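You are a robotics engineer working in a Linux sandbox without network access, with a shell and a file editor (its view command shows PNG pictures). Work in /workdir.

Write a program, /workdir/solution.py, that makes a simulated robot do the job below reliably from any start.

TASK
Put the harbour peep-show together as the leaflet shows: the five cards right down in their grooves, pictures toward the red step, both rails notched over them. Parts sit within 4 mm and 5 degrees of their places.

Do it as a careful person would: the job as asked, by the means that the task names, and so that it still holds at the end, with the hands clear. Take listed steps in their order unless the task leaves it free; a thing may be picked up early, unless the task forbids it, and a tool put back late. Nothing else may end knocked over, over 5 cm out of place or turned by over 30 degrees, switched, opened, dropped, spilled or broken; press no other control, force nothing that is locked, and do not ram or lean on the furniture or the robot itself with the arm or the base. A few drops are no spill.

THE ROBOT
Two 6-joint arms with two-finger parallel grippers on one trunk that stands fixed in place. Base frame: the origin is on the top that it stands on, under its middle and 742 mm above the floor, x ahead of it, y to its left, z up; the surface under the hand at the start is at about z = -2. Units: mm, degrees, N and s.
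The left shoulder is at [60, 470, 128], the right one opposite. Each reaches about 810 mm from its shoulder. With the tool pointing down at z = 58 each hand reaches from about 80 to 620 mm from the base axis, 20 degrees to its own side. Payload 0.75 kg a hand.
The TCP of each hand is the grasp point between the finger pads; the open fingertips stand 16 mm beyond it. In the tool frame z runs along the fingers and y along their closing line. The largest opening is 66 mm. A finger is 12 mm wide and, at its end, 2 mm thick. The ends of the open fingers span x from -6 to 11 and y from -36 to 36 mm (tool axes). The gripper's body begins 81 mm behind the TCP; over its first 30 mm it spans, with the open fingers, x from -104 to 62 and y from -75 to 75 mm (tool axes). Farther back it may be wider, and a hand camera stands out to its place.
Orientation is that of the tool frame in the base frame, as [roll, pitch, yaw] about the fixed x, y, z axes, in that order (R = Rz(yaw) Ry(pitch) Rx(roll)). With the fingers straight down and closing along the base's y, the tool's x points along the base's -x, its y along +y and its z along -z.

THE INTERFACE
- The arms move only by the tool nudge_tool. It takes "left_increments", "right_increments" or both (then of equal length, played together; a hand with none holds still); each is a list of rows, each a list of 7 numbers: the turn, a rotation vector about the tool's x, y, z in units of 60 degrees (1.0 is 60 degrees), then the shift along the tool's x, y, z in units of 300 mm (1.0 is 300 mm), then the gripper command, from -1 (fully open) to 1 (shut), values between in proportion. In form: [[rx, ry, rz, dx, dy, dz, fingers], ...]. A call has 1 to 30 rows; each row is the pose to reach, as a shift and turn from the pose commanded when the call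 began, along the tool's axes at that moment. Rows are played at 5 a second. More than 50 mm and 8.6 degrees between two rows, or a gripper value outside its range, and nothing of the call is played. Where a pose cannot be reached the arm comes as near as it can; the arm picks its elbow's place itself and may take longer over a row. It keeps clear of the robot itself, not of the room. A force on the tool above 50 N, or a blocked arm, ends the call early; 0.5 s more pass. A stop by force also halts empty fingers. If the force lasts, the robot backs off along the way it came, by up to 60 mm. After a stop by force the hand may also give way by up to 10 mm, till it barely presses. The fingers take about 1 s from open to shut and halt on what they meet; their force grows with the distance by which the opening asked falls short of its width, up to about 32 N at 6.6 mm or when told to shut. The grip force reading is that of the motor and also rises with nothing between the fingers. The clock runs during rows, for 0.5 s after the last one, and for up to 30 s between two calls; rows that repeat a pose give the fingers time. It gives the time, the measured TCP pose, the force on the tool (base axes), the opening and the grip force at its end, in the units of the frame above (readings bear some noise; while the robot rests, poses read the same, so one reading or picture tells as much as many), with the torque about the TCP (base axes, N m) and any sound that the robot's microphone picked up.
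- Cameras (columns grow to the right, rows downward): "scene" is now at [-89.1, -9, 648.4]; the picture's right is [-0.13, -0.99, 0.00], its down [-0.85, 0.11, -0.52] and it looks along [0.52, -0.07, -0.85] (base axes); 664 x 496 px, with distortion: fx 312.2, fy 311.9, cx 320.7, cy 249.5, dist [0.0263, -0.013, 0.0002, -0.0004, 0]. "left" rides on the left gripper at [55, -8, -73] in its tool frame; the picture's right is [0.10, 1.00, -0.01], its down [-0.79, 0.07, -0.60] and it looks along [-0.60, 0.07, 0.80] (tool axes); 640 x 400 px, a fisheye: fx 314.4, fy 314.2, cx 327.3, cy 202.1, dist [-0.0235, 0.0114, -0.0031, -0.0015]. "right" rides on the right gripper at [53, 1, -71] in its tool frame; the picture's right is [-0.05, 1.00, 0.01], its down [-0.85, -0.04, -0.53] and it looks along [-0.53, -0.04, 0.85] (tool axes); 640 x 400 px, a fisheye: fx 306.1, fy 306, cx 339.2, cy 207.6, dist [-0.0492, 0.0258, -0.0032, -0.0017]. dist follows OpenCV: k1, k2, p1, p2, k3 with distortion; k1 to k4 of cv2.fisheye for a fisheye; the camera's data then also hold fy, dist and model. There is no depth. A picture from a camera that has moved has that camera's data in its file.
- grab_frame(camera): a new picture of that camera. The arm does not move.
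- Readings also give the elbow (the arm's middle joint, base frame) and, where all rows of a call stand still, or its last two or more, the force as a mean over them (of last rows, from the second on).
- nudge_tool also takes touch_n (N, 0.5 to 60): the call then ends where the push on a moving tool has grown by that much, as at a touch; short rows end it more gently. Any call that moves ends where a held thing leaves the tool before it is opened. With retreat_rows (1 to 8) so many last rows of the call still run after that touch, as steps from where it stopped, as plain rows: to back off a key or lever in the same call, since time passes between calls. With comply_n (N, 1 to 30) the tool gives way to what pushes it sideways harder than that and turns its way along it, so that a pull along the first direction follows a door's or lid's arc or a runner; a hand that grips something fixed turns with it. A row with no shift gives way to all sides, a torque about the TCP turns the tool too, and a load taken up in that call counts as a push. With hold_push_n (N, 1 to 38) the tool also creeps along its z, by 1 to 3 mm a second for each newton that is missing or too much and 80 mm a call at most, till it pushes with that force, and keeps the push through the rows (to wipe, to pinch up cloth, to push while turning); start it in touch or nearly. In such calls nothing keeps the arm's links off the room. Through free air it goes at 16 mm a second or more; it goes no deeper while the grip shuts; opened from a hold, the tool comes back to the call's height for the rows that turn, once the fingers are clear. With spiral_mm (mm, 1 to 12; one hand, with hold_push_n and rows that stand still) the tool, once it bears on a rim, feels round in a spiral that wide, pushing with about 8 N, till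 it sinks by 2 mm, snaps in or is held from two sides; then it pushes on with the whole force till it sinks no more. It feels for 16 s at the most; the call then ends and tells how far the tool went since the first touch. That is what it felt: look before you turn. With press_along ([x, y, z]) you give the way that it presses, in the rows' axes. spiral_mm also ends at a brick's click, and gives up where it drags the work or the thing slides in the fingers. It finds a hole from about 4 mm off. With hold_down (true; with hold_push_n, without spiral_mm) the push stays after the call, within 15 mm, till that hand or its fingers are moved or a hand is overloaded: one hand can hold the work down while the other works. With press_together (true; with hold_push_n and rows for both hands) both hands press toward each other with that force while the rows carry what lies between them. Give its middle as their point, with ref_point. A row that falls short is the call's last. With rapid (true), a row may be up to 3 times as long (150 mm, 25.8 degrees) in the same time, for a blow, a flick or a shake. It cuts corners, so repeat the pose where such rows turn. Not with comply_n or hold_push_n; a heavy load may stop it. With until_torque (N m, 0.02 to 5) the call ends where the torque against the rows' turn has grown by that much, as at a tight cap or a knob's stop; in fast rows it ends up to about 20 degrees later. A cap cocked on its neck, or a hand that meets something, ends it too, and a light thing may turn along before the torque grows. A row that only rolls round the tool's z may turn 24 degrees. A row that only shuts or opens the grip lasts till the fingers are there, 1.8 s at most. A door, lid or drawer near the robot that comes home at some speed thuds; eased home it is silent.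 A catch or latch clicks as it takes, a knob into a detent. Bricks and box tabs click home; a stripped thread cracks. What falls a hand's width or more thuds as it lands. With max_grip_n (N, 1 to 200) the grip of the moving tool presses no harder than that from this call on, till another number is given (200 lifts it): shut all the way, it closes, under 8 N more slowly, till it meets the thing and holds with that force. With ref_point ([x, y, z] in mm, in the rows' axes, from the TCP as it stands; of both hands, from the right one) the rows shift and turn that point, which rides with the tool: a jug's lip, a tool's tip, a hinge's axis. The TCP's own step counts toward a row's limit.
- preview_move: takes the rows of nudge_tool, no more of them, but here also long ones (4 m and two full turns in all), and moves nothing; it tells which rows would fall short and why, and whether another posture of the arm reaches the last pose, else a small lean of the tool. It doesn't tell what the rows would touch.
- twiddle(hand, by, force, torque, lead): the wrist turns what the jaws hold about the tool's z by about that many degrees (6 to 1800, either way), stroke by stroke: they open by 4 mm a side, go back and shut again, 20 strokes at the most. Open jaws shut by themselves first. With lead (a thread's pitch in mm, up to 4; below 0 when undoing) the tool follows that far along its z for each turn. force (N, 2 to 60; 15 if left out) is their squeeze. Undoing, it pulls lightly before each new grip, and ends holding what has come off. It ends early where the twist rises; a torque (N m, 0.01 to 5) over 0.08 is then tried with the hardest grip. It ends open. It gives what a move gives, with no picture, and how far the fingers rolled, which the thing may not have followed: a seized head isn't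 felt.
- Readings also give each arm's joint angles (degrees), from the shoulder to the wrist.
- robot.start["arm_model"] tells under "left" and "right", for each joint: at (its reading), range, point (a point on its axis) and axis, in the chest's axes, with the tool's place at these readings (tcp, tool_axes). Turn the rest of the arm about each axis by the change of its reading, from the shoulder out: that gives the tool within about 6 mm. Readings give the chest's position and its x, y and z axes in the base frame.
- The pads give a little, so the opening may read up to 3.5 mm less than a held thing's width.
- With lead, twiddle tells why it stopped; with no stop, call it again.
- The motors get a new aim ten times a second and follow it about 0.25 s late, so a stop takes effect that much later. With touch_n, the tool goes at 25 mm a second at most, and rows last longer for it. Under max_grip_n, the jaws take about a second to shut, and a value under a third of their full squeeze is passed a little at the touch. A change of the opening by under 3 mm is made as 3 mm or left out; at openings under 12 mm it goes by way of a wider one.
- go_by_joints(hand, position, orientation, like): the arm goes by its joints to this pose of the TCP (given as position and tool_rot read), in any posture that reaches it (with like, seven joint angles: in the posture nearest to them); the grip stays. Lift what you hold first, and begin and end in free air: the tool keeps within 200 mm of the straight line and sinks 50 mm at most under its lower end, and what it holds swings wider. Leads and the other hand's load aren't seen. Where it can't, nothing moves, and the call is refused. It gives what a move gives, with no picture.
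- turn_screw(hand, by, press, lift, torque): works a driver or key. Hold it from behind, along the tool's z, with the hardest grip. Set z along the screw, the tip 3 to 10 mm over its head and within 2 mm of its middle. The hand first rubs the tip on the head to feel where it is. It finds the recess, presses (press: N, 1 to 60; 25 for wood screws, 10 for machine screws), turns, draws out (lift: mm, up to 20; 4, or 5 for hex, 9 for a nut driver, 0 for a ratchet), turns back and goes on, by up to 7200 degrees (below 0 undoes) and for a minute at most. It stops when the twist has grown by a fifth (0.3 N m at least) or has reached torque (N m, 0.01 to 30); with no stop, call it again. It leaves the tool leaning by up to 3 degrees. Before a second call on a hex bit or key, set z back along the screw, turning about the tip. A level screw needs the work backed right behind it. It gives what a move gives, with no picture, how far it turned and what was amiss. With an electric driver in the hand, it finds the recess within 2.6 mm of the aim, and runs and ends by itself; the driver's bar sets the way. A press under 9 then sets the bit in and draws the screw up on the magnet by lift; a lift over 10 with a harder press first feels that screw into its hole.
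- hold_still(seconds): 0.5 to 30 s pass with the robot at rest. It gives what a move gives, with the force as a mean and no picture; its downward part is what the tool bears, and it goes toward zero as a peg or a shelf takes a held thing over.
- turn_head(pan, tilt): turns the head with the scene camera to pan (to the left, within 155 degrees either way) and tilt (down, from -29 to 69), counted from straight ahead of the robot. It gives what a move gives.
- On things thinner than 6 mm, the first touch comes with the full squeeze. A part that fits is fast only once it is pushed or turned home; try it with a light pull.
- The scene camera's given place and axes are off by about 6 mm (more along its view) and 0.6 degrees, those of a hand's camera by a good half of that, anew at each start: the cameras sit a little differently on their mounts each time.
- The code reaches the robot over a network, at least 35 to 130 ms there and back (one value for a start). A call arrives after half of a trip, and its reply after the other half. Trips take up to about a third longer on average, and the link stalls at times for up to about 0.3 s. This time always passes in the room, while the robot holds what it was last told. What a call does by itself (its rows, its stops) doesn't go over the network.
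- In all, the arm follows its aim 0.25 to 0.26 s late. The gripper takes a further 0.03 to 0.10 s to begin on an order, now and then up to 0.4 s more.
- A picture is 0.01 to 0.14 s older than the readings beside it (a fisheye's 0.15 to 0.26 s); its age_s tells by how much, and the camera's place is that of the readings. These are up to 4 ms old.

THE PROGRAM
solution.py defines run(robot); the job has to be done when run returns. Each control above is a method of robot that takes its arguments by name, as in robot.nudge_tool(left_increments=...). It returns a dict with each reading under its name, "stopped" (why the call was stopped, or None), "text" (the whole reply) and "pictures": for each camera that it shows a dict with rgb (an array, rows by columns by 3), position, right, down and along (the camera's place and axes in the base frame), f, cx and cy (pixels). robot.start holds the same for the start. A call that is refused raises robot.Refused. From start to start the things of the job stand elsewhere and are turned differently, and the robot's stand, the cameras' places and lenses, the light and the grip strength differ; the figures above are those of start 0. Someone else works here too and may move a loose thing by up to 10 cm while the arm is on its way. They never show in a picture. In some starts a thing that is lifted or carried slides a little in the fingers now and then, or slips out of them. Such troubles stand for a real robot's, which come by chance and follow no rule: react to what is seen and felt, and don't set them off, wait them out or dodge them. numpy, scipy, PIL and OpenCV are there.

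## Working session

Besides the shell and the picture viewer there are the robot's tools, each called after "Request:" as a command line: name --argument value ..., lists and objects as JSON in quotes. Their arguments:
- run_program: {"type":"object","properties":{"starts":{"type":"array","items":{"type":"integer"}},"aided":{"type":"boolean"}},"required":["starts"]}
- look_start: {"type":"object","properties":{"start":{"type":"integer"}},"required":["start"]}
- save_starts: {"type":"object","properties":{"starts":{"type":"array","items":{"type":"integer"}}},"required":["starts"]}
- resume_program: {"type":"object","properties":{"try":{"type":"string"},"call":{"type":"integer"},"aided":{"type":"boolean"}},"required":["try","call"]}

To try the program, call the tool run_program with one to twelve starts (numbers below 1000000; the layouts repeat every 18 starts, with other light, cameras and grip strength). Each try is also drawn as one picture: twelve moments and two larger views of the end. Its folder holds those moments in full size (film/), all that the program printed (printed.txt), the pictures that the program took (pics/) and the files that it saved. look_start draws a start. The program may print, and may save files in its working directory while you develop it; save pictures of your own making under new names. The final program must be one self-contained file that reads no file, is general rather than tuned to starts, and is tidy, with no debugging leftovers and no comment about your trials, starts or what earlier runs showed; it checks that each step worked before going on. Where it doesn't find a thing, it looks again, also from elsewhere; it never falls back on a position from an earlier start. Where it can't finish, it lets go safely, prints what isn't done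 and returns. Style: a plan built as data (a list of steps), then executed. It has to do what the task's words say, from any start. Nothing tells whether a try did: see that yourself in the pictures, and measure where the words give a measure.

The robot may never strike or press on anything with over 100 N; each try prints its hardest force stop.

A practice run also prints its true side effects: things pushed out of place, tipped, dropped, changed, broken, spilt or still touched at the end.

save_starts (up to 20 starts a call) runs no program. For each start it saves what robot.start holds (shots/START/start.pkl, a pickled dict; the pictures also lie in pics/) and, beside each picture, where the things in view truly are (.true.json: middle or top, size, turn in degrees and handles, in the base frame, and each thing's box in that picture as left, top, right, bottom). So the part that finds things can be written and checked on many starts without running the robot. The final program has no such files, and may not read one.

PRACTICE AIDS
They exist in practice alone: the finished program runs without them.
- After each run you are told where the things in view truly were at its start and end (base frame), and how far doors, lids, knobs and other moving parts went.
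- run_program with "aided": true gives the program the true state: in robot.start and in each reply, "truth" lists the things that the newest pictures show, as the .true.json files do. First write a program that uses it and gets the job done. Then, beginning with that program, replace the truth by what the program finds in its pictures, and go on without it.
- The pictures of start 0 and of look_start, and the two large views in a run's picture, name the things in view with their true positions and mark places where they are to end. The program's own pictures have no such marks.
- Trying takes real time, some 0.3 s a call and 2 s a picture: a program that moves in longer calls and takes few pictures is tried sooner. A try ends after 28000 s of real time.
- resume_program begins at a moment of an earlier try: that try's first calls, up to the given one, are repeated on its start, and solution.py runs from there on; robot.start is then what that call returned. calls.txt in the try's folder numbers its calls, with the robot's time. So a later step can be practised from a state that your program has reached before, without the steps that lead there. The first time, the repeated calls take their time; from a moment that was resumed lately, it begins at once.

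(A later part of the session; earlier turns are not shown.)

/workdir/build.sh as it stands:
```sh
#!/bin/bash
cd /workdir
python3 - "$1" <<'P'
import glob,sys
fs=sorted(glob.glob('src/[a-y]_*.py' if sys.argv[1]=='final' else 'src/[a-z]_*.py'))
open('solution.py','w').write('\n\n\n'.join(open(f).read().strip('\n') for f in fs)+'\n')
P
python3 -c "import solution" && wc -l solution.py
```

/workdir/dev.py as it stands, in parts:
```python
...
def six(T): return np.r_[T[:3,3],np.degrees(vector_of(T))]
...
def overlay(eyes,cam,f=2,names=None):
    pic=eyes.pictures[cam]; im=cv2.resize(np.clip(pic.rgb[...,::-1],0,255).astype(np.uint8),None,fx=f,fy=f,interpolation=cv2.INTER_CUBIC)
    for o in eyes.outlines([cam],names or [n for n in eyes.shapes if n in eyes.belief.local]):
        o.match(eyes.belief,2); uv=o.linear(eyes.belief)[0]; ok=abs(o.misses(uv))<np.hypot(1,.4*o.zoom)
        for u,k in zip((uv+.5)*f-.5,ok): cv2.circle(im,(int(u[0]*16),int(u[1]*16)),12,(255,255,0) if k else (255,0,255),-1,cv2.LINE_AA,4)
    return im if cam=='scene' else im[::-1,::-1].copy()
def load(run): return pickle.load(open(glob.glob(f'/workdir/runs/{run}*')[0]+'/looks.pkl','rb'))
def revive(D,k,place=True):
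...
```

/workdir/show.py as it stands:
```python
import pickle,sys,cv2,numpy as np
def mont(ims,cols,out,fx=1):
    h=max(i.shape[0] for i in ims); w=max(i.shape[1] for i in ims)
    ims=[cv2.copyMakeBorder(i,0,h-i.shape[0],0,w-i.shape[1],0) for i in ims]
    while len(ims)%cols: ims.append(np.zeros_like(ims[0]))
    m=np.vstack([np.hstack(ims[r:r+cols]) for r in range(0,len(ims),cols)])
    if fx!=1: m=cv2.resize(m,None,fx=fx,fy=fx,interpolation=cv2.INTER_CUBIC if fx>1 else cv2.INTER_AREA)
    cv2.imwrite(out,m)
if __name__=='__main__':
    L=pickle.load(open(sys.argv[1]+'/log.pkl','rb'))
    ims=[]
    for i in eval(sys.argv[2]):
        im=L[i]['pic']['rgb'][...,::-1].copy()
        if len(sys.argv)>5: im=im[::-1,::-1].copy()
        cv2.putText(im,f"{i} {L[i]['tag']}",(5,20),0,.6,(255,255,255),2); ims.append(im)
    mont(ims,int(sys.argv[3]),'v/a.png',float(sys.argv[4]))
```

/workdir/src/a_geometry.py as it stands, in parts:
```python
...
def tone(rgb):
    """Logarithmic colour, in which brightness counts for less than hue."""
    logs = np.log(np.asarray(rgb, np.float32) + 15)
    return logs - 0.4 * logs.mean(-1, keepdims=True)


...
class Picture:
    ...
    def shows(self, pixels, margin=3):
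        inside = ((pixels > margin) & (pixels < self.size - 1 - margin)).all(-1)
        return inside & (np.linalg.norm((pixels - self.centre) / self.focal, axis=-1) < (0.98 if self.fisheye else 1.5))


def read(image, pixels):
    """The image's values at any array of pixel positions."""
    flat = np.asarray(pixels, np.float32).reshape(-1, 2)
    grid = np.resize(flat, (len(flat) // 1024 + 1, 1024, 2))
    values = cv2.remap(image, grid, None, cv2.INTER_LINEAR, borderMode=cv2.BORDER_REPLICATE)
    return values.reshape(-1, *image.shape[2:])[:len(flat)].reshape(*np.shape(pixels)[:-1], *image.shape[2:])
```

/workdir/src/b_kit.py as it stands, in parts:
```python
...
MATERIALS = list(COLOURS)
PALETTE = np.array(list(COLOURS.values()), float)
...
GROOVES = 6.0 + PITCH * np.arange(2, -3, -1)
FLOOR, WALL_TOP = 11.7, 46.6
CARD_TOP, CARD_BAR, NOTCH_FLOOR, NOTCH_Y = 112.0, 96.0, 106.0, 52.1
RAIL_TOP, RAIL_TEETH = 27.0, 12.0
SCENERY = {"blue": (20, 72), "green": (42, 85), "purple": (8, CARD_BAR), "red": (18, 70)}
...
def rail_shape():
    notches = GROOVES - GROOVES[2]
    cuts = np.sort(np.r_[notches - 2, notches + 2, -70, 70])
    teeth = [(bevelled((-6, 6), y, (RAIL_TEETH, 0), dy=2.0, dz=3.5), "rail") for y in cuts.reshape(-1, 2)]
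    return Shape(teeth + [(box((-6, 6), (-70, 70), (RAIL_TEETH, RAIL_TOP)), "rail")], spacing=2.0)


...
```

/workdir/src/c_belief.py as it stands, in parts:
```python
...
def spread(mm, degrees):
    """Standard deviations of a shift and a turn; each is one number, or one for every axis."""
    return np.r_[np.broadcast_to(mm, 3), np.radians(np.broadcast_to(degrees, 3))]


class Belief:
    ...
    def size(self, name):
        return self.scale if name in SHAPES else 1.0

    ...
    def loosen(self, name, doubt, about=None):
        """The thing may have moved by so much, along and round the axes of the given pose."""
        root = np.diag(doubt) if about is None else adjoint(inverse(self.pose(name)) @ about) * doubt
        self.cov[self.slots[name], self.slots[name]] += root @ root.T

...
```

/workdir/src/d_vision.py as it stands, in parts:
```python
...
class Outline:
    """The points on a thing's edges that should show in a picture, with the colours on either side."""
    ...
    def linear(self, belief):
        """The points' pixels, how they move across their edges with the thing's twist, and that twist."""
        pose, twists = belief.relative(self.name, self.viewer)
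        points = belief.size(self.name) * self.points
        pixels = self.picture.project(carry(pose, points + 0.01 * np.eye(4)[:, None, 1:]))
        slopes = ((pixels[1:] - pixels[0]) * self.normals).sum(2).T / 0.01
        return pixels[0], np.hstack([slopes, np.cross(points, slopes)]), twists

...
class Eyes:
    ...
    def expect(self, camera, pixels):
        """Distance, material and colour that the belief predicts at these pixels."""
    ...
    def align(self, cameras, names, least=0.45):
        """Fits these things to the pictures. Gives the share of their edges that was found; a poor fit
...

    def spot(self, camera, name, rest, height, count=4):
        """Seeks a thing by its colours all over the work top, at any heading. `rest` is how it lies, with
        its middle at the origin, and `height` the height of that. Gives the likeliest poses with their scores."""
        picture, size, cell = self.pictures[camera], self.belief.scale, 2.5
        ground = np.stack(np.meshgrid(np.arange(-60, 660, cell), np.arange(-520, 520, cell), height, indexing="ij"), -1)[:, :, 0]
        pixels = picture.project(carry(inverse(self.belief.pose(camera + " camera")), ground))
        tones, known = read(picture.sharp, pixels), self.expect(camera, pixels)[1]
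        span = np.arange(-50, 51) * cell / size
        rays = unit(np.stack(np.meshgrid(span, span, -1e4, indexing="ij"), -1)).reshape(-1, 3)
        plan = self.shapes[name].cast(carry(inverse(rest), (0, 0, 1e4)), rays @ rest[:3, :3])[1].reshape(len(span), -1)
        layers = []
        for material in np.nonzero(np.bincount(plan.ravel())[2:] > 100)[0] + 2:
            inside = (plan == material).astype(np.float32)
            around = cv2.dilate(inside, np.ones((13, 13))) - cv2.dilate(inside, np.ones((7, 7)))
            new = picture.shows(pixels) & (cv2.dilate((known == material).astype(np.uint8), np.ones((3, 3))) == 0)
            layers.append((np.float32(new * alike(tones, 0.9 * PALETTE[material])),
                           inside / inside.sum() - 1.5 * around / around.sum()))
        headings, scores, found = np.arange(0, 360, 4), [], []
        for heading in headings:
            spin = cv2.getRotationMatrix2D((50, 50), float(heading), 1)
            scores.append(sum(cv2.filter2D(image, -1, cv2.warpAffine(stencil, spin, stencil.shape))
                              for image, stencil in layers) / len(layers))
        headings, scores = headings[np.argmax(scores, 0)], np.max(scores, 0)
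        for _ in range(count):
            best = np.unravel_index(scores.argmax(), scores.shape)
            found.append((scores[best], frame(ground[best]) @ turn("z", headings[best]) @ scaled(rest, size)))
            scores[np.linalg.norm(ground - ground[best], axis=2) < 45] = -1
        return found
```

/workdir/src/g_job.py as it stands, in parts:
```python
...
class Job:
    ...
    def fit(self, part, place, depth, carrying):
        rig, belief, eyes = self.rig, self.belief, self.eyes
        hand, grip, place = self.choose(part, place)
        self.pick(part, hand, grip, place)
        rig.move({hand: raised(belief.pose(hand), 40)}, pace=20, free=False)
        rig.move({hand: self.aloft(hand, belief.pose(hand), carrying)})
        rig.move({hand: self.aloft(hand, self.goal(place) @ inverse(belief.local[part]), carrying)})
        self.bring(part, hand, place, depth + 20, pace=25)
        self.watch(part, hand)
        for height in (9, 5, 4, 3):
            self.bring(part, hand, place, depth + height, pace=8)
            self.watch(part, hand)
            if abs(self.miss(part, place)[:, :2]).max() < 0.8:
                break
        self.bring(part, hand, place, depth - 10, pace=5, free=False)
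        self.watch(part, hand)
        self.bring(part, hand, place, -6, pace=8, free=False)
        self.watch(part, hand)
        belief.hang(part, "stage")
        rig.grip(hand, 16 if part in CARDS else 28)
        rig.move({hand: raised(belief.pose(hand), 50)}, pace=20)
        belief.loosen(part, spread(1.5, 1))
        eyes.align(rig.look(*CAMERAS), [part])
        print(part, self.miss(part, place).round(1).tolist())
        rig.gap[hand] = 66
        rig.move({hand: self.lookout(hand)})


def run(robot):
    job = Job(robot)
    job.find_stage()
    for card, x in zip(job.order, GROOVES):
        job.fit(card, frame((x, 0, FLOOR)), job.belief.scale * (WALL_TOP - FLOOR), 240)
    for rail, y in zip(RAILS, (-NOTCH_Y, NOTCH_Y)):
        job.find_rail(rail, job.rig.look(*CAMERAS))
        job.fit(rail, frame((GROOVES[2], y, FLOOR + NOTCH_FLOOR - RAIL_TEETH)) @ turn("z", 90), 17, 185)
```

View /workdir/v/a.png

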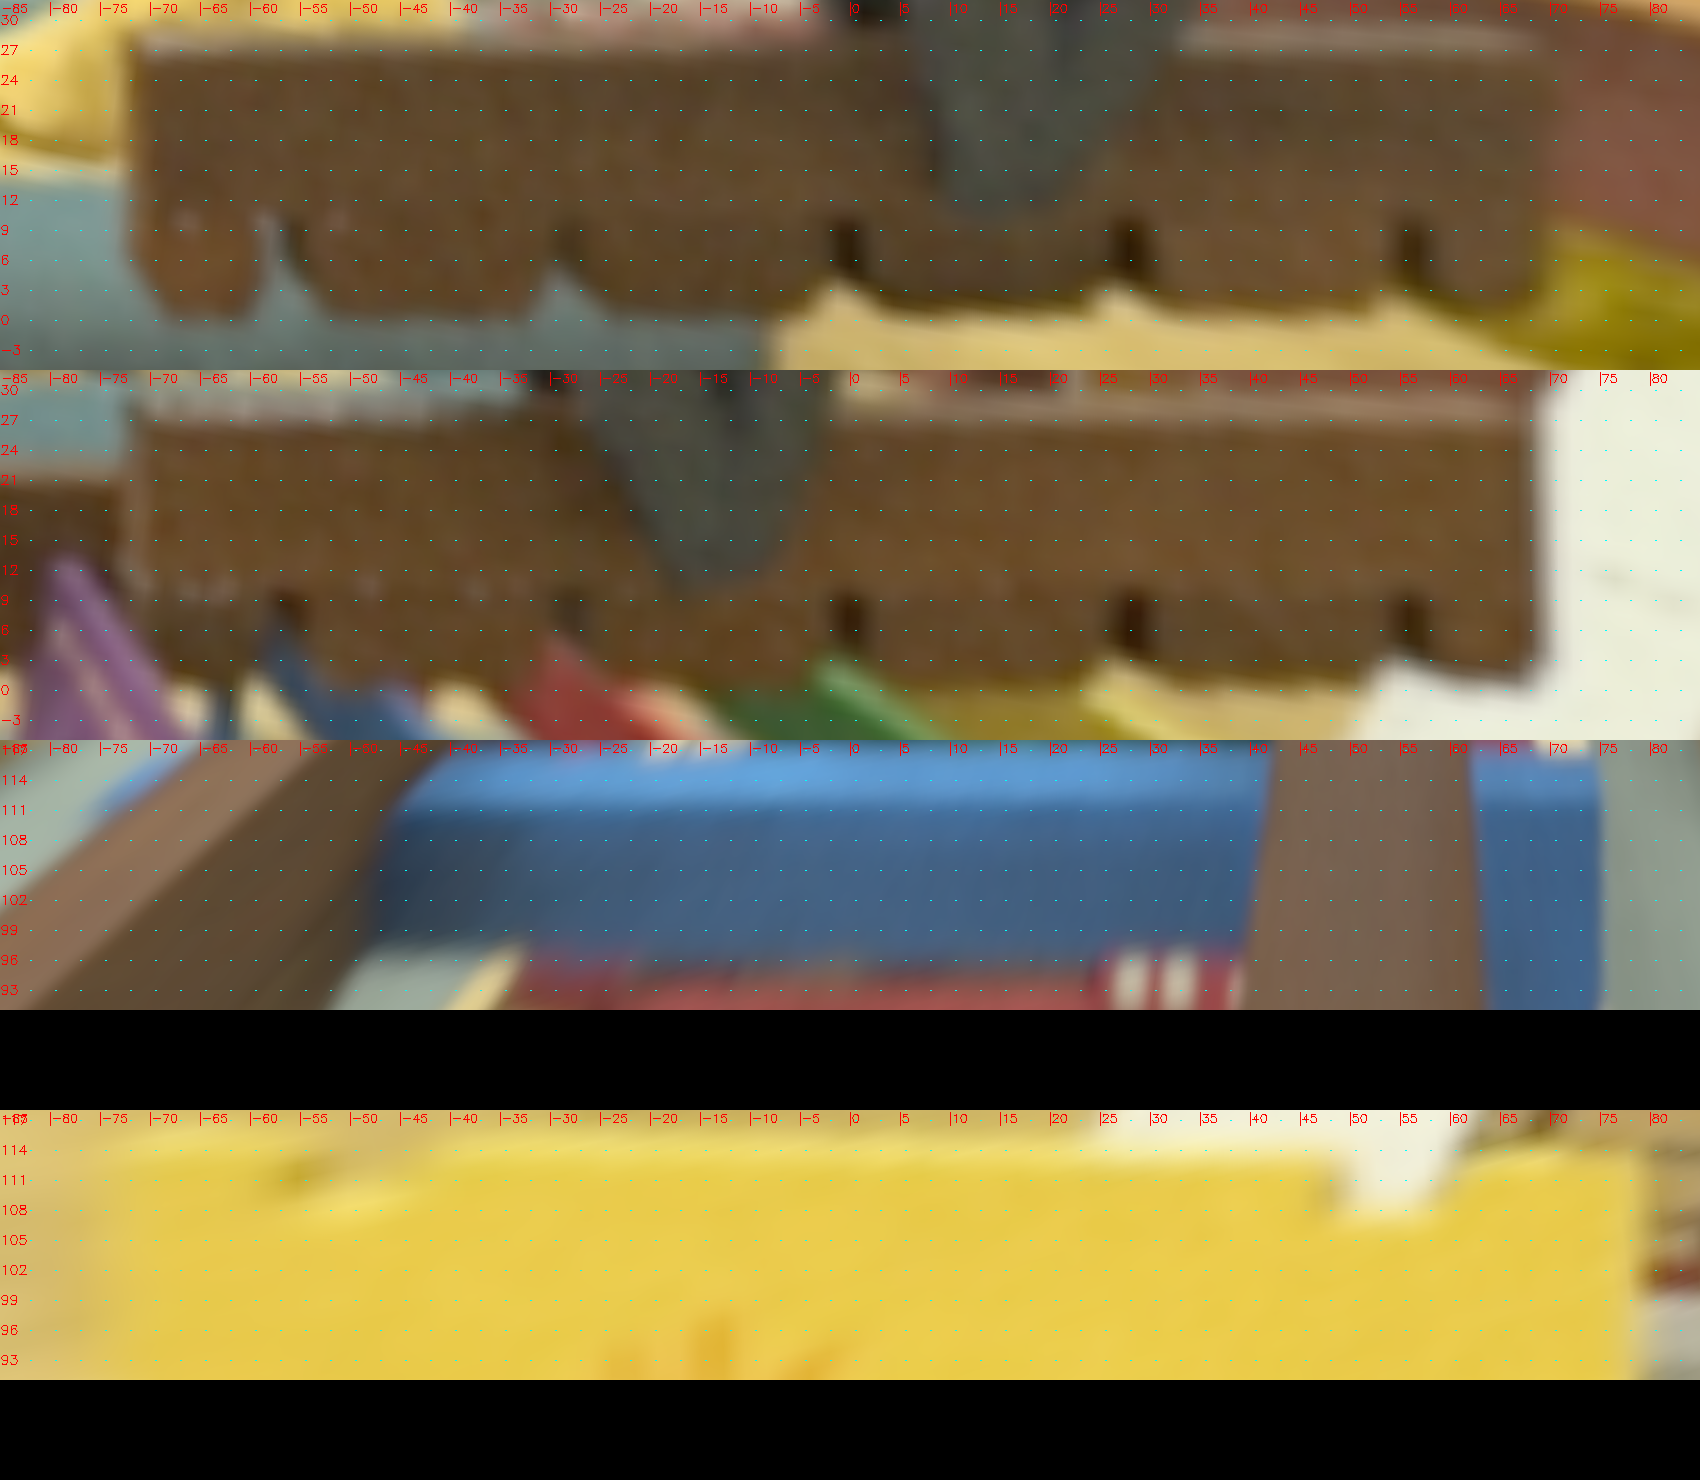

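```bash
cd /workdir && sed -i 's/RAIL_TOP, RAIL_TEETH = 27.0, 12.0/RAIL_TOP, RAIL_TEETH = 26.8, 9.6/; s/FLOOR, WALL_TOP = 11.7, 46.6/FLOOR, WALL_TOP = 11.9, 46.6/; s/dy=2.0, dz=3.5), "rail")/dy=2.2, dz=4.5), "rail")/' src/b_kit.py && sed -i 's/height, count=4)/height, count=10)/' src/d_vision.py && sed -i 's/        print(part, self.miss(part, place).round(1).tolist())/        print(part[:3], abs(self.miss(part, place)).max(0).round(1), end=" ")/; s/turn("z", 90), 17, 185/turn("z", 90), 15, 185/' src/g_job.py && ./build.sh
```

```text
988 solution.py
```

Request:
run_program --starts '[2,3,4,5,7,8]'

```text
start 2: the program ran to its end; ended at 153 s after 141 calls; force stops 0; side effects: peep boat is still touched; picture: runs/008_start2/film.png
truly, at the start (base frame, mm): yellow sky card middle [399.0, -297.0, 66.0], turned -95.0 degrees; green hills card middle [242.0, 135.0, 57.0], turned -95.0 degrees; red houses card middle [435.0, 128.0, 60.0], turned -95.0 degrees; blue boat card middle [294.0, -278.0, 62.0], turned -95.0 degrees; purple curtain card middle [335.0, 110.0, 66.0], turned -95.0 degrees; notched rail middle [210.0, -298.0, 24.0], turned 13.0 degrees; notched rail middle [90.0, -206.0, 11.0], turned -59.0 degrees; grooved stage middle [261.0, -77.0, 34.0], turned -95.0 degrees; peep-show board middle [320.0, -82.0, 16.0], turned -95.0 degrees; peep-show leaflet middle [589.0, -105.0, 131.0], turned -95.0 degrees; round brush middle [782.0, -233.0, 239.0], turned 20.0 degrees; round brush middle [824.0, -261.0, 246.0], turned 20.0 degrees; round brush middle [809.0, -192.0, 232.0], turned 20.0 degrees; grey stoneware pot middle [816.0, -225.0, 191.0], turned 20.0 degrees; round brush middle [848.0, -218.0, 225.0], turned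 20.0 degrees
truly, at the end (base frame, mm): yellow sky card middle [321.0, -82.0, 77.0], turned -95.0 degrees; green hills card middle [295.0, -76.0, 68.0], turned -95.0 degrees; red houses card middle [268.0, -76.0, 71.0], turned -95.0 degrees; blue boat card middle [242.0, -75.0, 73.0], turned -95.0 degrees; purple curtain card middle [335.0, 110.0, 66.0], turned -95.0 degrees; notched rail middle [210.0, -298.0, 24.0], turned 13.0 degrees; notched rail middle [90.0, -206.0, 11.0], turned -59.0 degrees; grooved stage middle [262.0, -76.0, 34.0], turned -95.0 degrees; peep-show board middle [320.0, -82.0, 16.0], turned -95.0 degrees; peep-show leaflet middle [589.0, -105.0, 131.0], turned -95.0 degrees
yel [0.9 0.5 1.6] gre [0.5 0.2 0.6] red [0.2 0.2 1.3] Traceback (most recent call last):
  File "solution.py", line 984, in run
    try: _run(robot)
         ~~~~^^^^^^^
  File "solution.py", line 931, in run
    job.fit(card, frame((x, 0, FLOOR)), job.belief.scale * (WALL_TOP - FLOOR), 240)
    ~~~~~~~^^^^^^^^^^^^^^^^^^^^^^^^^^^^^^^^^^^^^^^^^^^^^^^^^^^^^^^^^^^^^^^^^^^^^^^^
  File "solution.py", line 916, in fit
    self.watch(part, hand)
    ~~~~~~~~~~^^^^^^^^^^^^
  File "solution.py", line 889, in watch
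    raise Trouble(f"the {part} is not in the hand")
<run_path>.Trouble: the blue is not in the hand

cpu 21 looks 32

start 3: the program ran to its end; ended at 14 s after 10 calls; force stops 0; side effects: none; picture: runs/008_start3/film.png
truly, at the start (base frame, mm): yellow sky card middle [450.0, -294.0, 67.0], turned -91.0 degrees; green hills card middle [262.0, 126.0, 58.0], turned -91.0 degrees; red houses card middle [455.0, 133.0, 61.0], turned -91.0 degrees; blue boat card middle [344.0, -283.0, 63.0], turned -91.0 degrees; purple curtain card middle [360.0, 108.0, 67.0], turned -91.0 degrees; notched rail middle [282.0, -304.0, 25.0], turned -179.0 degrees; notched rail middle [133.0, -273.0, 12.0], turned -59.0 degrees; grooved stage middle [297.0, -84.0, 35.0], turned -91.0 degrees; peep-show board middle [356.0, -85.0, 17.0], turned -91.0 degrees; peep-show leaflet middle [626.0, -88.0, 131.0], turned -91.0 degrees; yellow t-shirt middle [377.0, -712.0, 35.0], its own corners (two of the hem, then the upper outer ends) [[315.0, -716.0, 4.0], [369.0, -717.0, 5.0], [409.0, -814.0, 4.0], [325.0, -641.0, 4.0]], the middle of its top edge [469.0, -726.0, 7.0], 20% lying open; round brush middle [775.0, -206.0, 247.0], turned -2.0 degrees; round brush middle [805.0, -251.0, 254.0], turned -2.0 degrees; shirt tray middle [373.0, -725.0, 29.0], turned -91.0 degrees; grey stoneware pot middle [812.0, -212.0, 196.0], turned -2.0 degrees; round brush middle [818.0, -176.0, 239.0], turned -2.0 degrees
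truly, at the end (base frame, mm): yellow sky card middle [450.0, -294.0, 67.0], turned -91.0 degrees; green hills card middle [262.0, 126.0, 58.0], turned -91.0 degrees; red houses card middle [455.0, 133.0, 61.0], turned -91.0 degrees; blue boat card middle [344.0, -283.0, 63.0], turned -91.0 degrees; purple curtain card middle [360.0, 108.0, 67.0], turned -91.0 degrees; notched rail middle [282.0, -304.0, 25.0], turned -179.0 degrees; notched rail middle [133.0, -273.0, 12.0], turned -59.0 degrees; grooved stage middle [297.0, -84.0, 35.0], turned -91.0 degrees; peep-show leaflet middle [626.0, -88.0, 131.0], turned -91.0 degrees; peep-show board middle [356.0, -85.0, 17.0], turned -91.0 degrees; round brush middle [775.0, -206.0, 247.0], turned -2.0 degrees; round brush middle [805.0, -251.0, 254.0], turned -2.0 degrees; grey stoneware pot middle [812.0, -212.0, 196.0], turned -2.0 degrees; round brush middle [818.0, -176.0, 239.0], turned -2.0 degrees; round brush middle [847.0, -218.0, 232.0], turned -2.0 degrees
Traceback (most recent call last):
  File "solution.py", line 984, in run
    try: _run(robot)
         ~~~~^^^^^^^
  File "solution.py", line 931, in run
    job.fit(card, frame((x, 0, FLOOR)), job.belief.scale * (WALL_TOP - FLOOR), 240)
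    ~~~~~~~^^^^^^^^^^^^^^^^^^^^^^^^^^^^^^^^^^^^^^^^^^^^^^^^^^^^^^^^^^^^^^^^^^^^^^^^
  File "solution.py", line 902, in fit
    self.pick(part, hand, grip, place)
    ~~~~~~~~~^^^^^^^^^^^^^^^^^^^^^^^^^
  File "solution.py", line 868, in pick
    raise Trouble(f"the {part} is not where it was")
<run_path>.Trouble: the yellow is not where it was

cpu 5 looks 3

start 4: the program ran to its end; ended at 185 s after 173 calls; force stops 0; side effects: peep curtain is still touched; picture: runs/008_start4/film.png
truly, at the start (base frame, mm): yellow sky card middle [403.0, -248.0, 61.0], turned -96.0 degrees; green hills card middle [258.0, 170.0, 52.0], turned -96.0 degrees; red houses card middle [443.0, 160.0, 55.0], turned -96.0 degrees; blue boat card middle [302.0, -229.0, 57.0], turned -96.0 degrees; purple curtain card middle [347.0, 145.0, 61.0], turned -96.0 degrees; notched rail middle [240.0, -246.0, 21.0], turned -19.0 degrees; notched rail middle [131.0, -208.0, 16.0], turned 47.0 degrees; grooved stage middle [274.0, -35.0, 30.0], turned -96.0 degrees; peep-show board middle [330.0, -40.0, 13.0], turned -96.0 degrees; peep-show leaflet middle [598.0, -59.0, 128.0], turned -93.0 degrees; round brush middle [739.0, -211.0, 237.0], turned -12.0 degrees
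truly, at the end (base frame, mm): yellow sky card middle [331.0, -40.0, 72.0], turned -96.0 degrees; green hills card middle [305.0, -36.0, 63.0], turned -95.0 degrees; red houses card middle [279.0, -35.0, 66.0], turned -95.0 degrees; blue boat card middle [254.0, -33.0, 68.0], turned -95.0 degrees; purple curtain card middle [232.0, -32.0, 72.0], turned -95.0 degrees; notched rail middle [240.0, -246.0, 21.0], turned -19.0 degrees; notched rail middle [131.0, -208.0, 16.0], turned 47.0 degrees; grooved stage middle [274.0, -35.0, 30.0], turned -95.0 degrees; peep-show board middle [330.0, -40.0, 13.0], turned -96.0 degrees; peep-show leaflet middle [598.0, -59.0, 128.0], turned -93.0 degrees
yel [0.7 0.8 0.6] gre [0.3 0.3 0.7] red [0.1 0.5 0.9] blu [0.  0.5 0.4] Traceback (most recent call last):
  File "solution.py", line 984, in run
    try: _run(robot)
         ~~~~^^^^^^^
  File "solution.py", line 931, in run
    job.fit(card, frame((x, 0, FLOOR)), job.belief.scale * (WALL_TOP - FLOOR), 240)
    ~~~~~~~^^^^^^^^^^^^^^^^^^^^^^^^^^^^^^^^^^^^^^^^^^^^^^^^^^^^^^^^^^^^^^^^^^^^^^^^
  File "solution.py", line 916, in fit
    self.watch(part, hand)
    ~~~~~~~~~~^^^^^^^^^^^^
  File "solution.py", line 889, in watch
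    raise Trouble(f"the {part} is not in the hand")
<run_path>.Trouble: the purple is not in the hand

cpu 25 looks 39

start 5: the program ran to its end; ended at 14 s after 10 calls; force stops 0; side effects: none; picture: runs/008_start5/film.png
truly, at the start (base frame, mm): yellow sky card middle [406.0, -220.0, 58.0], turned -85.0 degrees; green hills card middle [175.0, 182.0, 50.0], turned -85.0 degrees; red houses card middle [368.0, 208.0, 52.0], turned -85.0 degrees; blue boat card middle [299.0, -220.0, 55.0], turned -85.0 degrees; purple curtain card middle [272.0, 173.0, 58.0], turned -85.0 degrees; notched rail middle [238.0, -252.0, 17.0], turned -6.0 degrees; notched rail middle [178.0, -209.0, 17.0], turned 29.0 degrees; grooved stage middle [231.0, -26.0, 27.0], turned -85.0 degrees; peep-show board middle [290.0, -20.0, 9.0], turned -85.0 degrees; peep-show leaflet middle [568.0, -20.0, 123.0], turned -85.0 degrees; round brush middle [735.0, -194.0, 251.0], turned -51.0 degrees; round brush middle [749.0, -139.0, 243.0], turned -51.0 degrees
truly, at the end (base frame, mm): yellow sky card middle [406.0, -220.0, 58.0], turned -85.0 degrees; green hills card middle [175.0, 182.0, 50.0], turned -85.0 degrees; red houses card middle [368.0, 208.0, 52.0], turned -85.0 degrees; blue boat card middle [299.0, -220.0, 55.0], turned -85.0 degrees; purple curtain card middle [272.0, 173.0, 58.0], turned -85.0 degrees; notched rail middle [238.0, -252.0, 17.0], turned -6.0 degrees; notched rail middle [178.0, -209.0, 17.0], turned 29.0 degrees; grooved stage middle [231.0, -26.0, 27.0], turned -85.0 degrees; peep-show leaflet middle [568.0, -20.0, 123.0], turned -85.0 degrees; peep-show board middle [290.0, -20.0, 9.0], turned -85.0 degrees; round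 brush middle [735.0, -194.0, 251.0], turned -51.0 degrees; round brush middle [749.0, -139.0, 243.0], turned -51.0 degrees; grey stoneware pot middle [769.0, -173.0, 189.0], turned -51.0 degrees; round brush middle [789.0, -204.0, 227.0], turned -51.0 degrees; round brush middle [802.0, -153.0, 235.0], turned -51.0 degrees; yellow t-shirt middle [374.0, -642.0, 27.0], its own corners (two of the hem, then the upper outer ends) [[313.0, -653.0, -4.0], [367.0, -648.0, -4.0], [417.0, -740.0, -5.0], [315.0, -577.0, -5.0]], the middle of its top edge [467.0, -647.0, -2.0], 20% lying open
Traceback (most recent call last):
  File "solution.py", line 984, in run
    try: _run(robot)
         ~~~~^^^^^^^
  File "solution.py", line 931, in run
    job.fit(card, frame((x, 0, FLOOR)), job.belief.scale * (WALL_TOP - FLOOR), 240)
    ~~~~~~~^^^^^^^^^^^^^^^^^^^^^^^^^^^^^^^^^^^^^^^^^^^^^^^^^^^^^^^^^^^^^^^^^^^^^^^^
  File "solution.py", line 902, in fit
    self.pick(part, hand, grip, place)
    ~~~~~~~~~^^^^^^^^^^^^^^^^^^^^^^^^^
  File "solution.py", line 868, in pick
    raise Trouble(f"the {part} is not where it was")
<run_path>.Trouble: the yellow is not where it was

cpu 5 looks 3

start 7: the program ran to its end; ended at 38 s after 37 calls; force stops 0; side effects: peep sky is still touched; picture: runs/008_start7/film.png
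truly, at the start (base frame, mm): yellow sky card middle [457.0, -233.0, 63.0], turned -84.0 degrees; green hills card middle [233.0, 147.0, 55.0], turned -84.0 degrees; red houses card middle [416.0, 174.0, 57.0], turned -84.0 degrees; blue boat card middle [355.0, -234.0, 59.0], turned -84.0 degrees; purple curtain card middle [326.0, 140.0, 63.0], turned -84.0 degrees; notched rail middle [302.0, -238.0, 24.0], turned -167.0 degrees; notched rail middle [218.0, -254.0, 24.0], turned -40.0 degrees; grooved stage middle [289.0, -50.0, 33.0], turned -84.0 degrees; peep-show board middle [345.0, -44.0, 16.0], turned -84.0 degrees; peep-show leaflet middle [612.0, 64.0, 131.0], turned -84.0 degrees
truly, at the end (base frame, mm): yellow sky card middle [352.0, -43.0, 74.0], turned -84.0 degrees; green hills card middle [233.0, 147.0, 55.0], turned -84.0 degrees; red houses card middle [416.0, 174.0, 57.0], turned -84.0 degrees; blue boat card middle [355.0, -234.0, 59.0], turned -84.0 degrees; purple curtain card middle [326.0, 140.0, 63.0], turned -84.0 degrees; notched rail middle [302.0, -238.0, 24.0], turned -167.0 degrees; notched rail middle [218.0, -254.0, 24.0], turned -40.0 degrees; peep-show board middle [345.0, -44.0, 16.0], turned -84.0 degrees; grooved stage middle [289.0, -50.0, 33.0], turned -84.0 degrees; peep-show leaflet middle [612.0, 64.0, 131.0], turned -84.0 degrees
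Traceback (most recent call last):
  File "solution.py", line 984, in run
    try: _run(robot)
         ~~~~^^^^^^^
  File "solution.py", line 931, in run
    job.fit(card, frame((x, 0, FLOOR)), job.belief.scale * (WALL_TOP - FLOOR), 240)
    ~~~~~~~^^^^^^^^^^^^^^^^^^^^^^^^^^^^^^^^^^^^^^^^^^^^^^^^^^^^^^^^^^^^^^^^^^^^^^^^
  File "solution.py", line 916, in fit
    self.watch(part, hand)
    ~~~~~~~~~~^^^^^^^^^^^^
  File "solution.py", line 889, in watch
    raise Trouble(f"the {part} is not in the hand")
<run_path>.Trouble: the yellow is not in the hand

cpu 9 looks 9

start 8: the program ran to its end; ended at 287 s after 264 calls; force stops 0; side effects: none; picture: runs/008_start8/film.png
truly, at the start (base frame, mm): yellow sky card middle [391.0, -283.0, 60.0], turned -96.0 degrees; green hills card middle [248.0, 139.0, 52.0], turned -96.0 degrees; red houses card middle [435.0, 128.0, 54.0], turned -96.0 degrees; blue boat card middle [291.0, -263.0, 57.0], turned -96.0 degrees; purple curtain card middle [338.0, 113.0, 60.0], turned -96.0 degrees; notched rail middle [235.0, -259.0, 20.0], turned 176.0 degrees; notched rail middle [130.0, -275.0, 17.0], turned -116.0 degrees; grooved stage middle [263.0, -67.0, 30.0], turned -96.0 degrees; peep-show board middle [320.0, -73.0, 12.0], turned -96.0 degrees; peep-show leaflet middle [589.0, -69.0, 127.0], turned -97.0 degrees
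truly, at the end (base frame, mm): yellow sky card middle [320.0, -75.0, 71.0], turned -96.0 degrees; green hills card middle [295.0, -70.0, 63.0], turned -96.0 degrees; red houses card middle [268.0, -68.0, 66.0], turned -96.0 degrees; blue boat card middle [242.0, -67.0, 68.0], turned -96.0 degrees; purple curtain card middle [216.0, -64.0, 71.0], turned -96.0 degrees; notched rail middle [274.0, -21.0, 121.0], turned 84.0 degrees; notched rail middle [263.0, -118.0, 121.0], turned 84.0 degrees; grooved stage middle [263.0, -68.0, 30.0], turned -96.0 degrees; peep-show board middle [320.0, -73.0, 12.0], turned -96.0 degrees
yel [0.3 0.2 0.4] gre [0.3 0.8 0.7] red [0.4 0.7 1.4] blu [0.8 0.7 1.1] pur [0.2 0.8 0.7] fir [0.3 0.4 0.4] sec [1.5 0.4 0.7] cpu 40 looks 59
```

```bash
cd /workdir; for s in 2 3 4 5 7; do echo == $s; grep -B7 Traceback runs/008_start$s/log.txt | grep -v Traceback | sed 's/  */ /g; s/trim.*//' | tail -6; done; grep -h '!!' runs/008*/log.txt | head; cat > t6.py <<'E'
from dev import *
ims=[]
for r,n,cs in (('008_start3','yellow','r'),('008_start5','yellow','r'),('008_start2','blue','rl'),('008_start4','purple','lr')):
    D=load(r); E=revive(D,len(D['looks'])-1)
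    for c in cs:
        c=dict(l='left',r='right')[c]; ims.append(overlay(E,c,2)[100:,330:970])
mont(ims,3,'v/a.png')
E
python3 t6.py
```

```text
== 2
 mv t149 r [239. -70. 148.] err [-0.2 -0.7 1.9] [ 0. -0.1 -0.3] F [3.1, 7.1, 1.3] o 2.2 
 LOOK 30 ('left', 'right', 'scene') | l:l 0.90 0.0 | l:s 0.69 0.1 | r:s 0.75 0.3 | s:s 0.71 0.1
 al blue 0.76 [-0.1 0.5 -0.2 0.2 0.1 0.1]
 mv t152 r [239. -70. 119.] err [ 3.7 -0.6 5.8] [ 0.1 -0.5 -0.1] F [3.2, 2.1, 13.4] o 2.2 
 LOOK 31 ('left', 'right', 'scene') | l:l 0.90 0.0 | l:s 0.68 0.2 | r:s 0.74 0.2 | s:s 0.70 0.1
 al blue 0.23 [ 0. -0. 0. -0. 0. 0.]
== 3
 al second rail 0.96 [-4.6 -3.9 2.3 -0.2 0.9 0.9]
 mv t13 r [ 449. -285. 189.] err [ 1.5 -0.2 -8. ] [-0.1 1.4 0.1] F [-6.6, -2.3, -2.7] o 36.0 
 mv t13 l [216. 110. 189.] err [-0.5 -0.6 -1.1] [-0.1 -0.1 -0.3] F [0.3, 0.0, 2.5] o 66.1 
 mv t14 r [ 449. -285. 176.] err [0.2 0.2 1.2] [ 0.1 -0.1 0.1] F [7.7, 3.3, 1.7] o 36.0 
 LOOK 2 ('right',) | r:r 1.00 0.1 | r:s 0.74 2.6
 al yellow 0.29 [ 0. 0. 0. 0. -0. 0.]
== 4
 mv t181 l [228. -34. 138.] err [ 0.2 0.4 -2.6] [ 0.1 0.3 -0.1] F [0.1, -1.3, 1.9] o 2.3 
 LOOK 37 ('left', 'right', 'scene') | r:r 1.00 0.0 | l:s 0.79 0.4 | r:s 0.74 0.1 | s:s 0.74 0.1
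 al purple 0.75 [-0. -0.7 -0.4 -0.2 -0. 0.1]
 mv t184 l [228. -34. 110.] err [ 2.8 -1. 5.2] [-0.7 -0.4 -0.1] F [1.4, 1.0, 8.9] o 2.2 
 LOOK 38 ('left', 'right', 'scene') | r:r 1.00 0.0 | l:s 0.86 0.6 | r:s 0.71 0.0 | s:s 0.78 0.1
 al purple 0.29 [ 0. 0. 0. -0. 0. 0.]
== 5
 al second rail 0.95 [-6.5 -0.9 2.4 -0.3 1.5 0.9]
 mv t12 r [ 401. -216. 179.] err [-0.2 1.7 -6.5] [-0.1 0.9 -0.3] F [-5.3, -2.4, -0.7] o 36.0 
 mv t12 l [132. 157. 179.] err [ 0.6 -0.6 -3.5] [ 0.4 0.2 -0. ] F [-0.1, 0.9, 3.4] o 65.9 
 mv t14 r [ 401. -216. 166.] err [ 0.7 0.8 -0.1] [0.1 0.4 0.1] F [5.4, 4.1, 1.3] o 36.0 
 LOOK 2 ('right',) | r:r 1.00 0.0 | r:s 0.70 6.1
 al yellow 0.23 [ 0. 0. -0. -0. -0. 0.]
== 7
 mv t35 r [344. -43. 140.] err [ 0.2 -0.5 0.2] [0. 0. 0.5] F [-0.4, 0.2, 1.7] o 2.4 
 LOOK 7 ('left', 'right', 'scene') | l:l 0.95 0.0 | l:s 0.77 0.1 | r:s 0.92 0.2 | s:s 0.68 0.2
 al yellow 0.68 [ 0. -0.7 -0.2 -0.5 -0. 0.1]
 mv t38 r [344. -43. 113.] err [5.1 0.9 5.8] [ 0.6 -0.5 0. ] F [5.8, 4.8, 14.9] o 2.4 
 LOOK 8 ('left', 'right', 'scene') | l:l 0.93 0.0 | l:s 0.67 0.2 | r:s 0.87 0.3 | s:s 0.66 0.1
 al yellow 0.22 [ 0. -0. 0. -0. -0. -0.]
```

View /workdir/v/a.png

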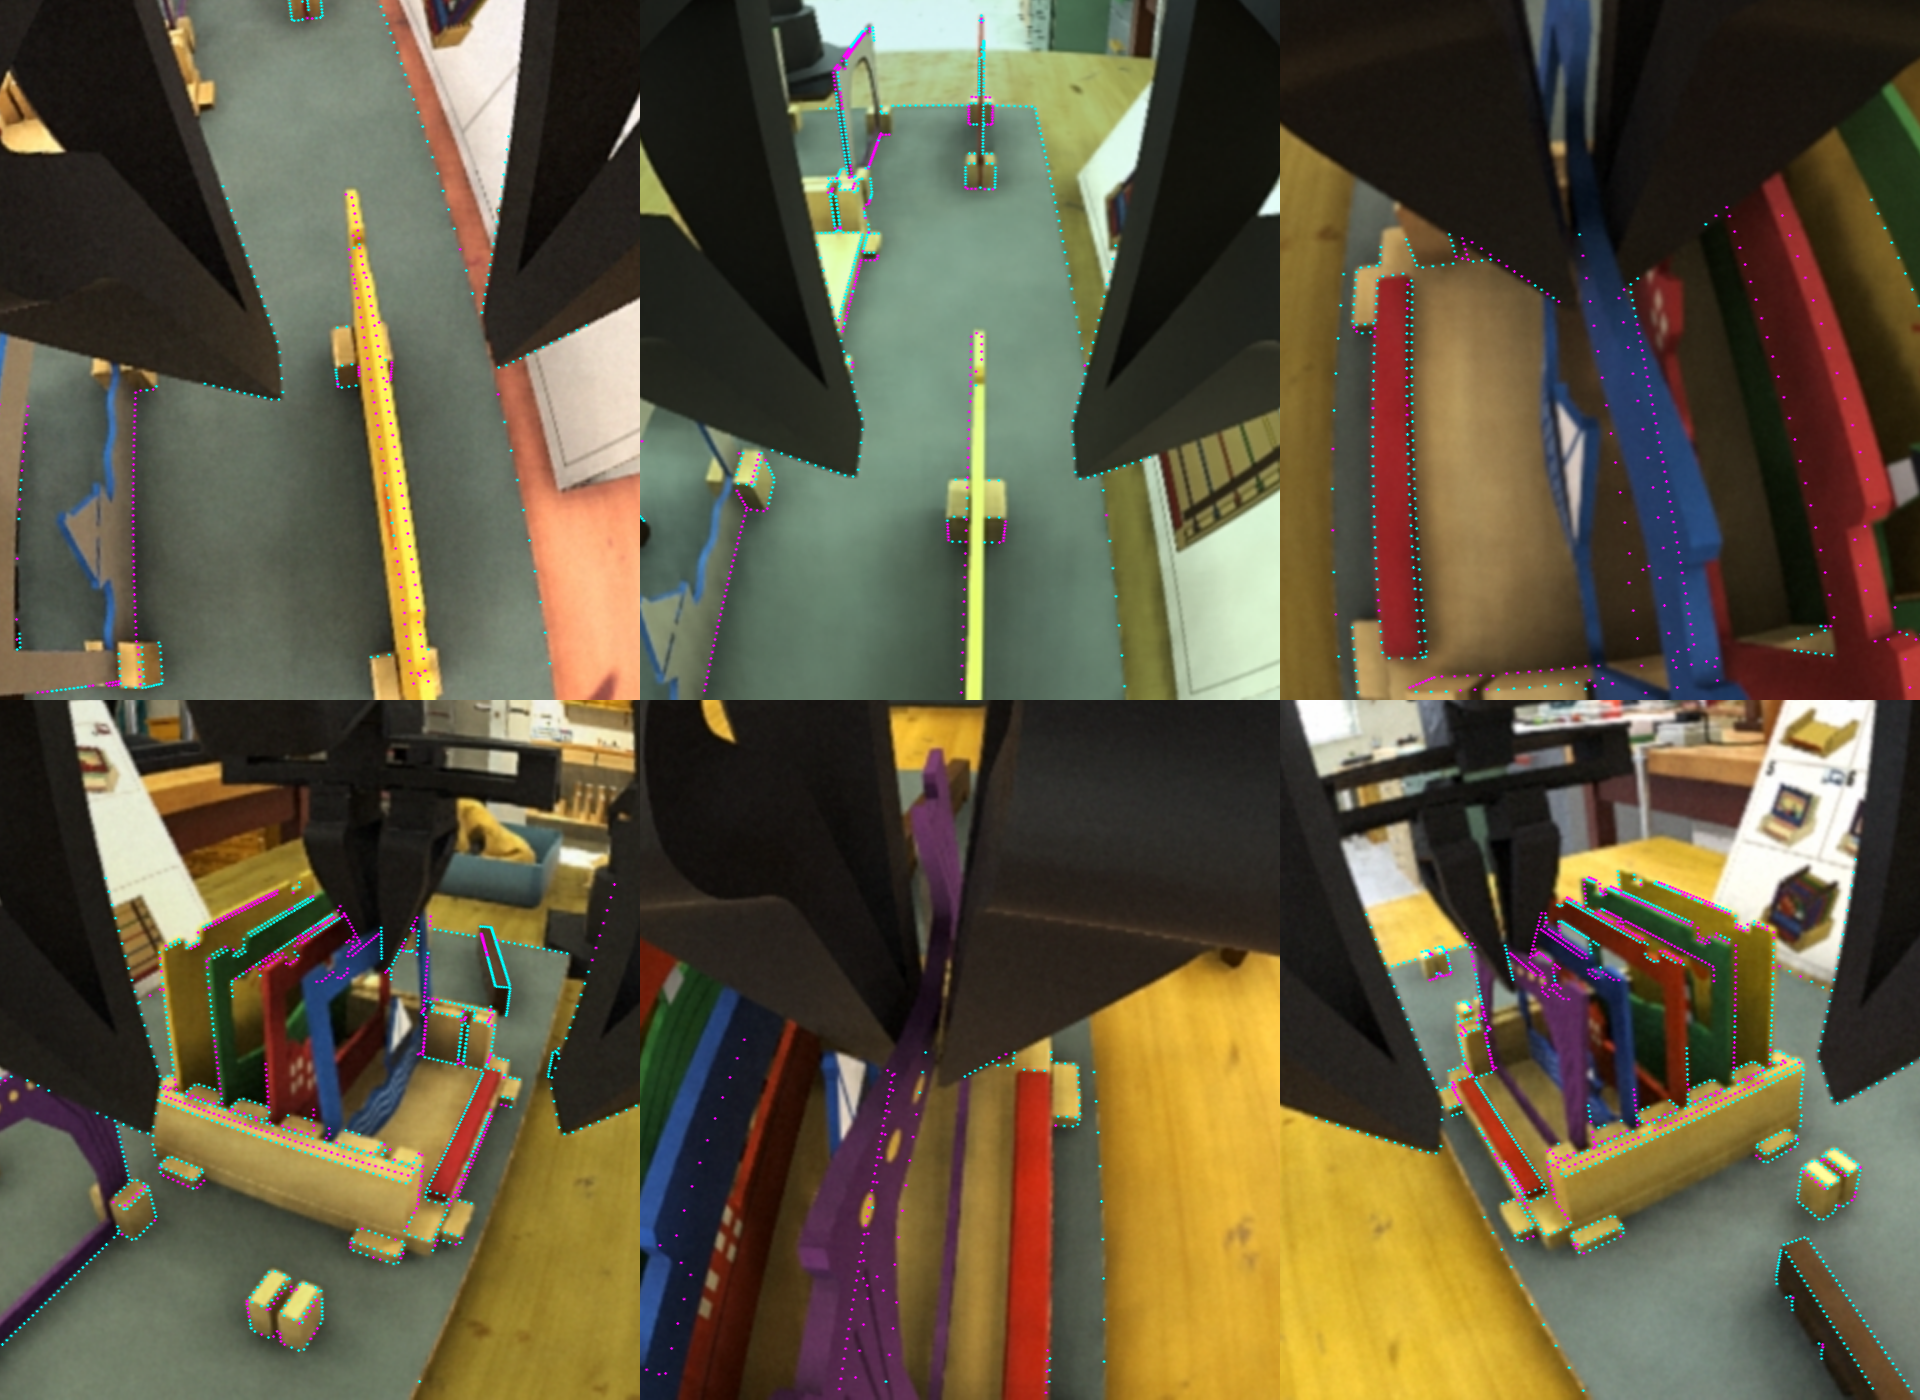

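```bash
cd /workdir && cat > t7.py <<'E'
from dev import *
from collections import defaultdict
S=defaultdict(list)
for r in ('007','008_start2','008_start3','008_start4','008_start5','008_start7','008_start8'):
    D=load(r); n=len(D['looks'])
    for k in sorted(set([1,2]+list(range(4,n,7)))):
        E=revive(D,k)
        for c,p in E.pictures.items():
            uv=np.stack(np.meshgrid(np.arange(4,636,2.),np.arange(4,p.size[1]-4,2.)),-1); d,m,col=E.expect(c,uv); ob=read(p.rgb,uv); ok=p.shows(uv)
            for mm in range(2,len(MATERIALS)):
                up=col[...,0]/PALETTE[mm,0]
                for nm,sel in (('top',up>.97),('side',up<.72)):
                    s=cv2.erode(((m==mm)&sel&ok).astype(np.uint8),np.ones((3,3)))>0
                    if s.sum()>12: S[MATERIALS[mm],nm,c=='scene'].append(np.median(ob[s],0))
for k in sorted(S):
    v=np.array(S[k]); t=tone(v); print(k,len(v),np.median(v,0).round(),'bright sd',t.mean(1).std().round(2),'chroma sd',(t-t.mean(1,keepdims=True)).std(0))
E
python3 t7.py
```

```text
('blue', 'side', False) 24 [ 31.  63. 106.] bright sd 0.12 chroma sd [0.1  0.03 0.09]
('blue', 'side', True) 3 [37. 60. 86.] bright sd 0.0 chroma sd [0.01 0.01 0.  ]
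('blue', 'top', False) 9 [ 53.  87. 131.] bright sd 0.16 chroma sd [0.33 0.04 0.33]
('card back', 'side', False) 14 [118. 106.  78.] bright sd 0.09 chroma sd [0.05 0.02 0.05]
('felt', 'top', False) 64 [ 97. 109.  91.] bright sd 0.08 chroma sd [0.03 0.02 0.03]
('felt', 'top', True) 24 [92. 99. 88.] bright sd 0.05 chroma sd [0.02 0.02 0.02]
('green', 'side', False) 30 [38. 71. 30.] bright sd 0.14 chroma sd [0.05 0.06 0.05]
('green', 'side', True) 8 [42. 82. 36.] bright sd 0.07 chroma sd [0.03 0.03 0.06]
('green', 'top', False) 13 [ 69. 113.  46.] bright sd 0.14 chroma sd [0.23 0.08 0.16]
('groove', 'top', False) 1 [54. 36. 15.] bright sd 0.0 chroma sd [0. 0. 0.]
('purple', 'side', False) 18 [73. 38. 73.] bright sd 0.1 chroma sd [0.04 0.06 0.07]
('purple', 'side', True) 3 [76. 44. 71.] bright sd 0.0 chroma sd [0.01 0.01 0.01]
('purple', 'top', False) 5 [95. 50. 94.] bright sd 0.15 chroma sd [0.04 0.05 0.05]
('rail', 'side', False) 35 [38. 26. 12.] bright sd 0.1 chroma sd [0.07 0.03 0.09]
('rail', 'side', True) 1 [51. 33. 15.] bright sd 0.0 chroma sd [0. 0. 0.]
('rail', 'top', False) 24 [83. 55. 35.] bright sd 0.09 chroma sd [0.05 0.04 0.07]
('rail', 'top', True) 1 [70. 43. 33.] bright sd 0.0 chroma sd [0. 0. 0.]
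('red', 'side', False) 26 [127.  35.  22.] bright sd 0.12 chroma sd [0.08 0.08 0.13]
('red', 'side', True) 4 [143.  44.  38.] bright sd 0.06 chroma sd [0.23 0.11 0.12]
('red', 'top', False) 9 [175.  57.  36.] bright sd 0.1 chroma sd [0.07 0.07 0.1 ]
('robot', 'side', False) 64 [37. 34. 27.] bright sd 0.07 chroma sd [0.04 0.02 0.05]
('robot', 'side', True) 9 [30. 28. 23.] bright sd 0.03 chroma sd [0.02 0.02 0.02]
('step', 'side', False) 1 [93. 28. 14.] bright sd 0.0 chroma sd [0. 0. 0.]
('step', 'top', False) 48 [193.  48.  45.] bright sd 0.09 chroma sd [0.1  0.1  0.16]
('wood', 'side', False) 64 [133. 108.  54.] bright sd 0.1 chroma sd [0.05 0.03 0.07]
('wood', 'side', True) 4 [122. 101.  59.] bright sd 0.03 chroma sd [0.   0.   0.01]
('wood', 'top', False) 64 [197. 169.  89.] bright sd 0.18 chroma sd [0.07 0.03 0.08]
('wood', 'top', True) 21 [207. 172.  95.] bright sd 0.17 chroma sd [0.07 0.02 0.07]
('yellow', 'side', False) 44 [128.  96.  26.] bright sd 0.19 chroma sd [0.07 0.07 0.13]
('yellow', 'side', True) 12 [114.  85.  22.] bright sd 0.2 chroma sd [0.05 0.05 0.09]
('yellow', 'top', False) 18 [215. 189.  59.] bright sd 0.1 chroma sd [0.11 0.06 0.16]
```

```bash
cd /workdir && cat > t6.py <<'E'
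from dev import *
ims=[]
for r,n in (('008_start3','yellow'),('008_start5','yellow')):
    D=load(r); E=revive(D,2); print(six(E.belief.local[n]),E.belief.scale)
    E.belief.loosen(n,spread(1,1.)); print(E.align(['right'],[n],0),six(E.belief.local[n]))
    ims.append(overlay(E,'right',4,[n])[500:,1100:1600])
    p=E.pictures['right']; o=Outline(E,'right',n); uv=o.linear(E.belief)[0]; i=len(uv)//3
    print(read(p.rgb,uv[i]+np.arange(-8,9)[:,None]*o.normals[i]).round().T,o.tones[i])
mont(ims,2,'v/a.png',.8)
E
python3 t6.py
```

```text
[ 155.39 -207.3    -0.04   -0.02   -0.89    0.28] 0.9619527002809449
0.30851063829787234 [ 155.74 -206.87    0.56    0.24   -0.38    0.05]
[[195. 227. 230. 221. 222. 229. 230. 232. 248. 254. 255. 255. 255. 250. 217. 150. 101.]
 [156. 179. 176. 162. 159. 167. 172. 180. 208. 230. 237. 239. 240. 236. 202. 138.  96.]
 [ 67.  68.  59.  46.  46.  51.  50.  49.  66.  78.  80.  81.  86.  96.  92.  69.  61.]] [[3.32 3.23 1.99]
 [3.55 3.45 2.14]]
[ 156.57 -208.38   -0.1    -0.     -0.84   -0.07] 0.9686733719456957
0.21666666666666667 [ 156.58 -208.53   -0.18    0.27   -0.82   -1.13]
[[ 70.  75.  74.  69.  65.  64.  65.  64.  63.  85. 151. 218. 233. 232. 231. 219. 170.]
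 [ 67.  70.  69.  63.  60.  59.  59.  59.  61.  88. 162. 236. 254. 255. 254. 239. 184.]
 [ 36.  38.  37.  33.  31.  30.  31.  29.  24.  32.  78. 125. 128. 124. 126. 126.  96.]] [[3.23 3.11 2.56]
 [3.55 3.45 2.14]]
```

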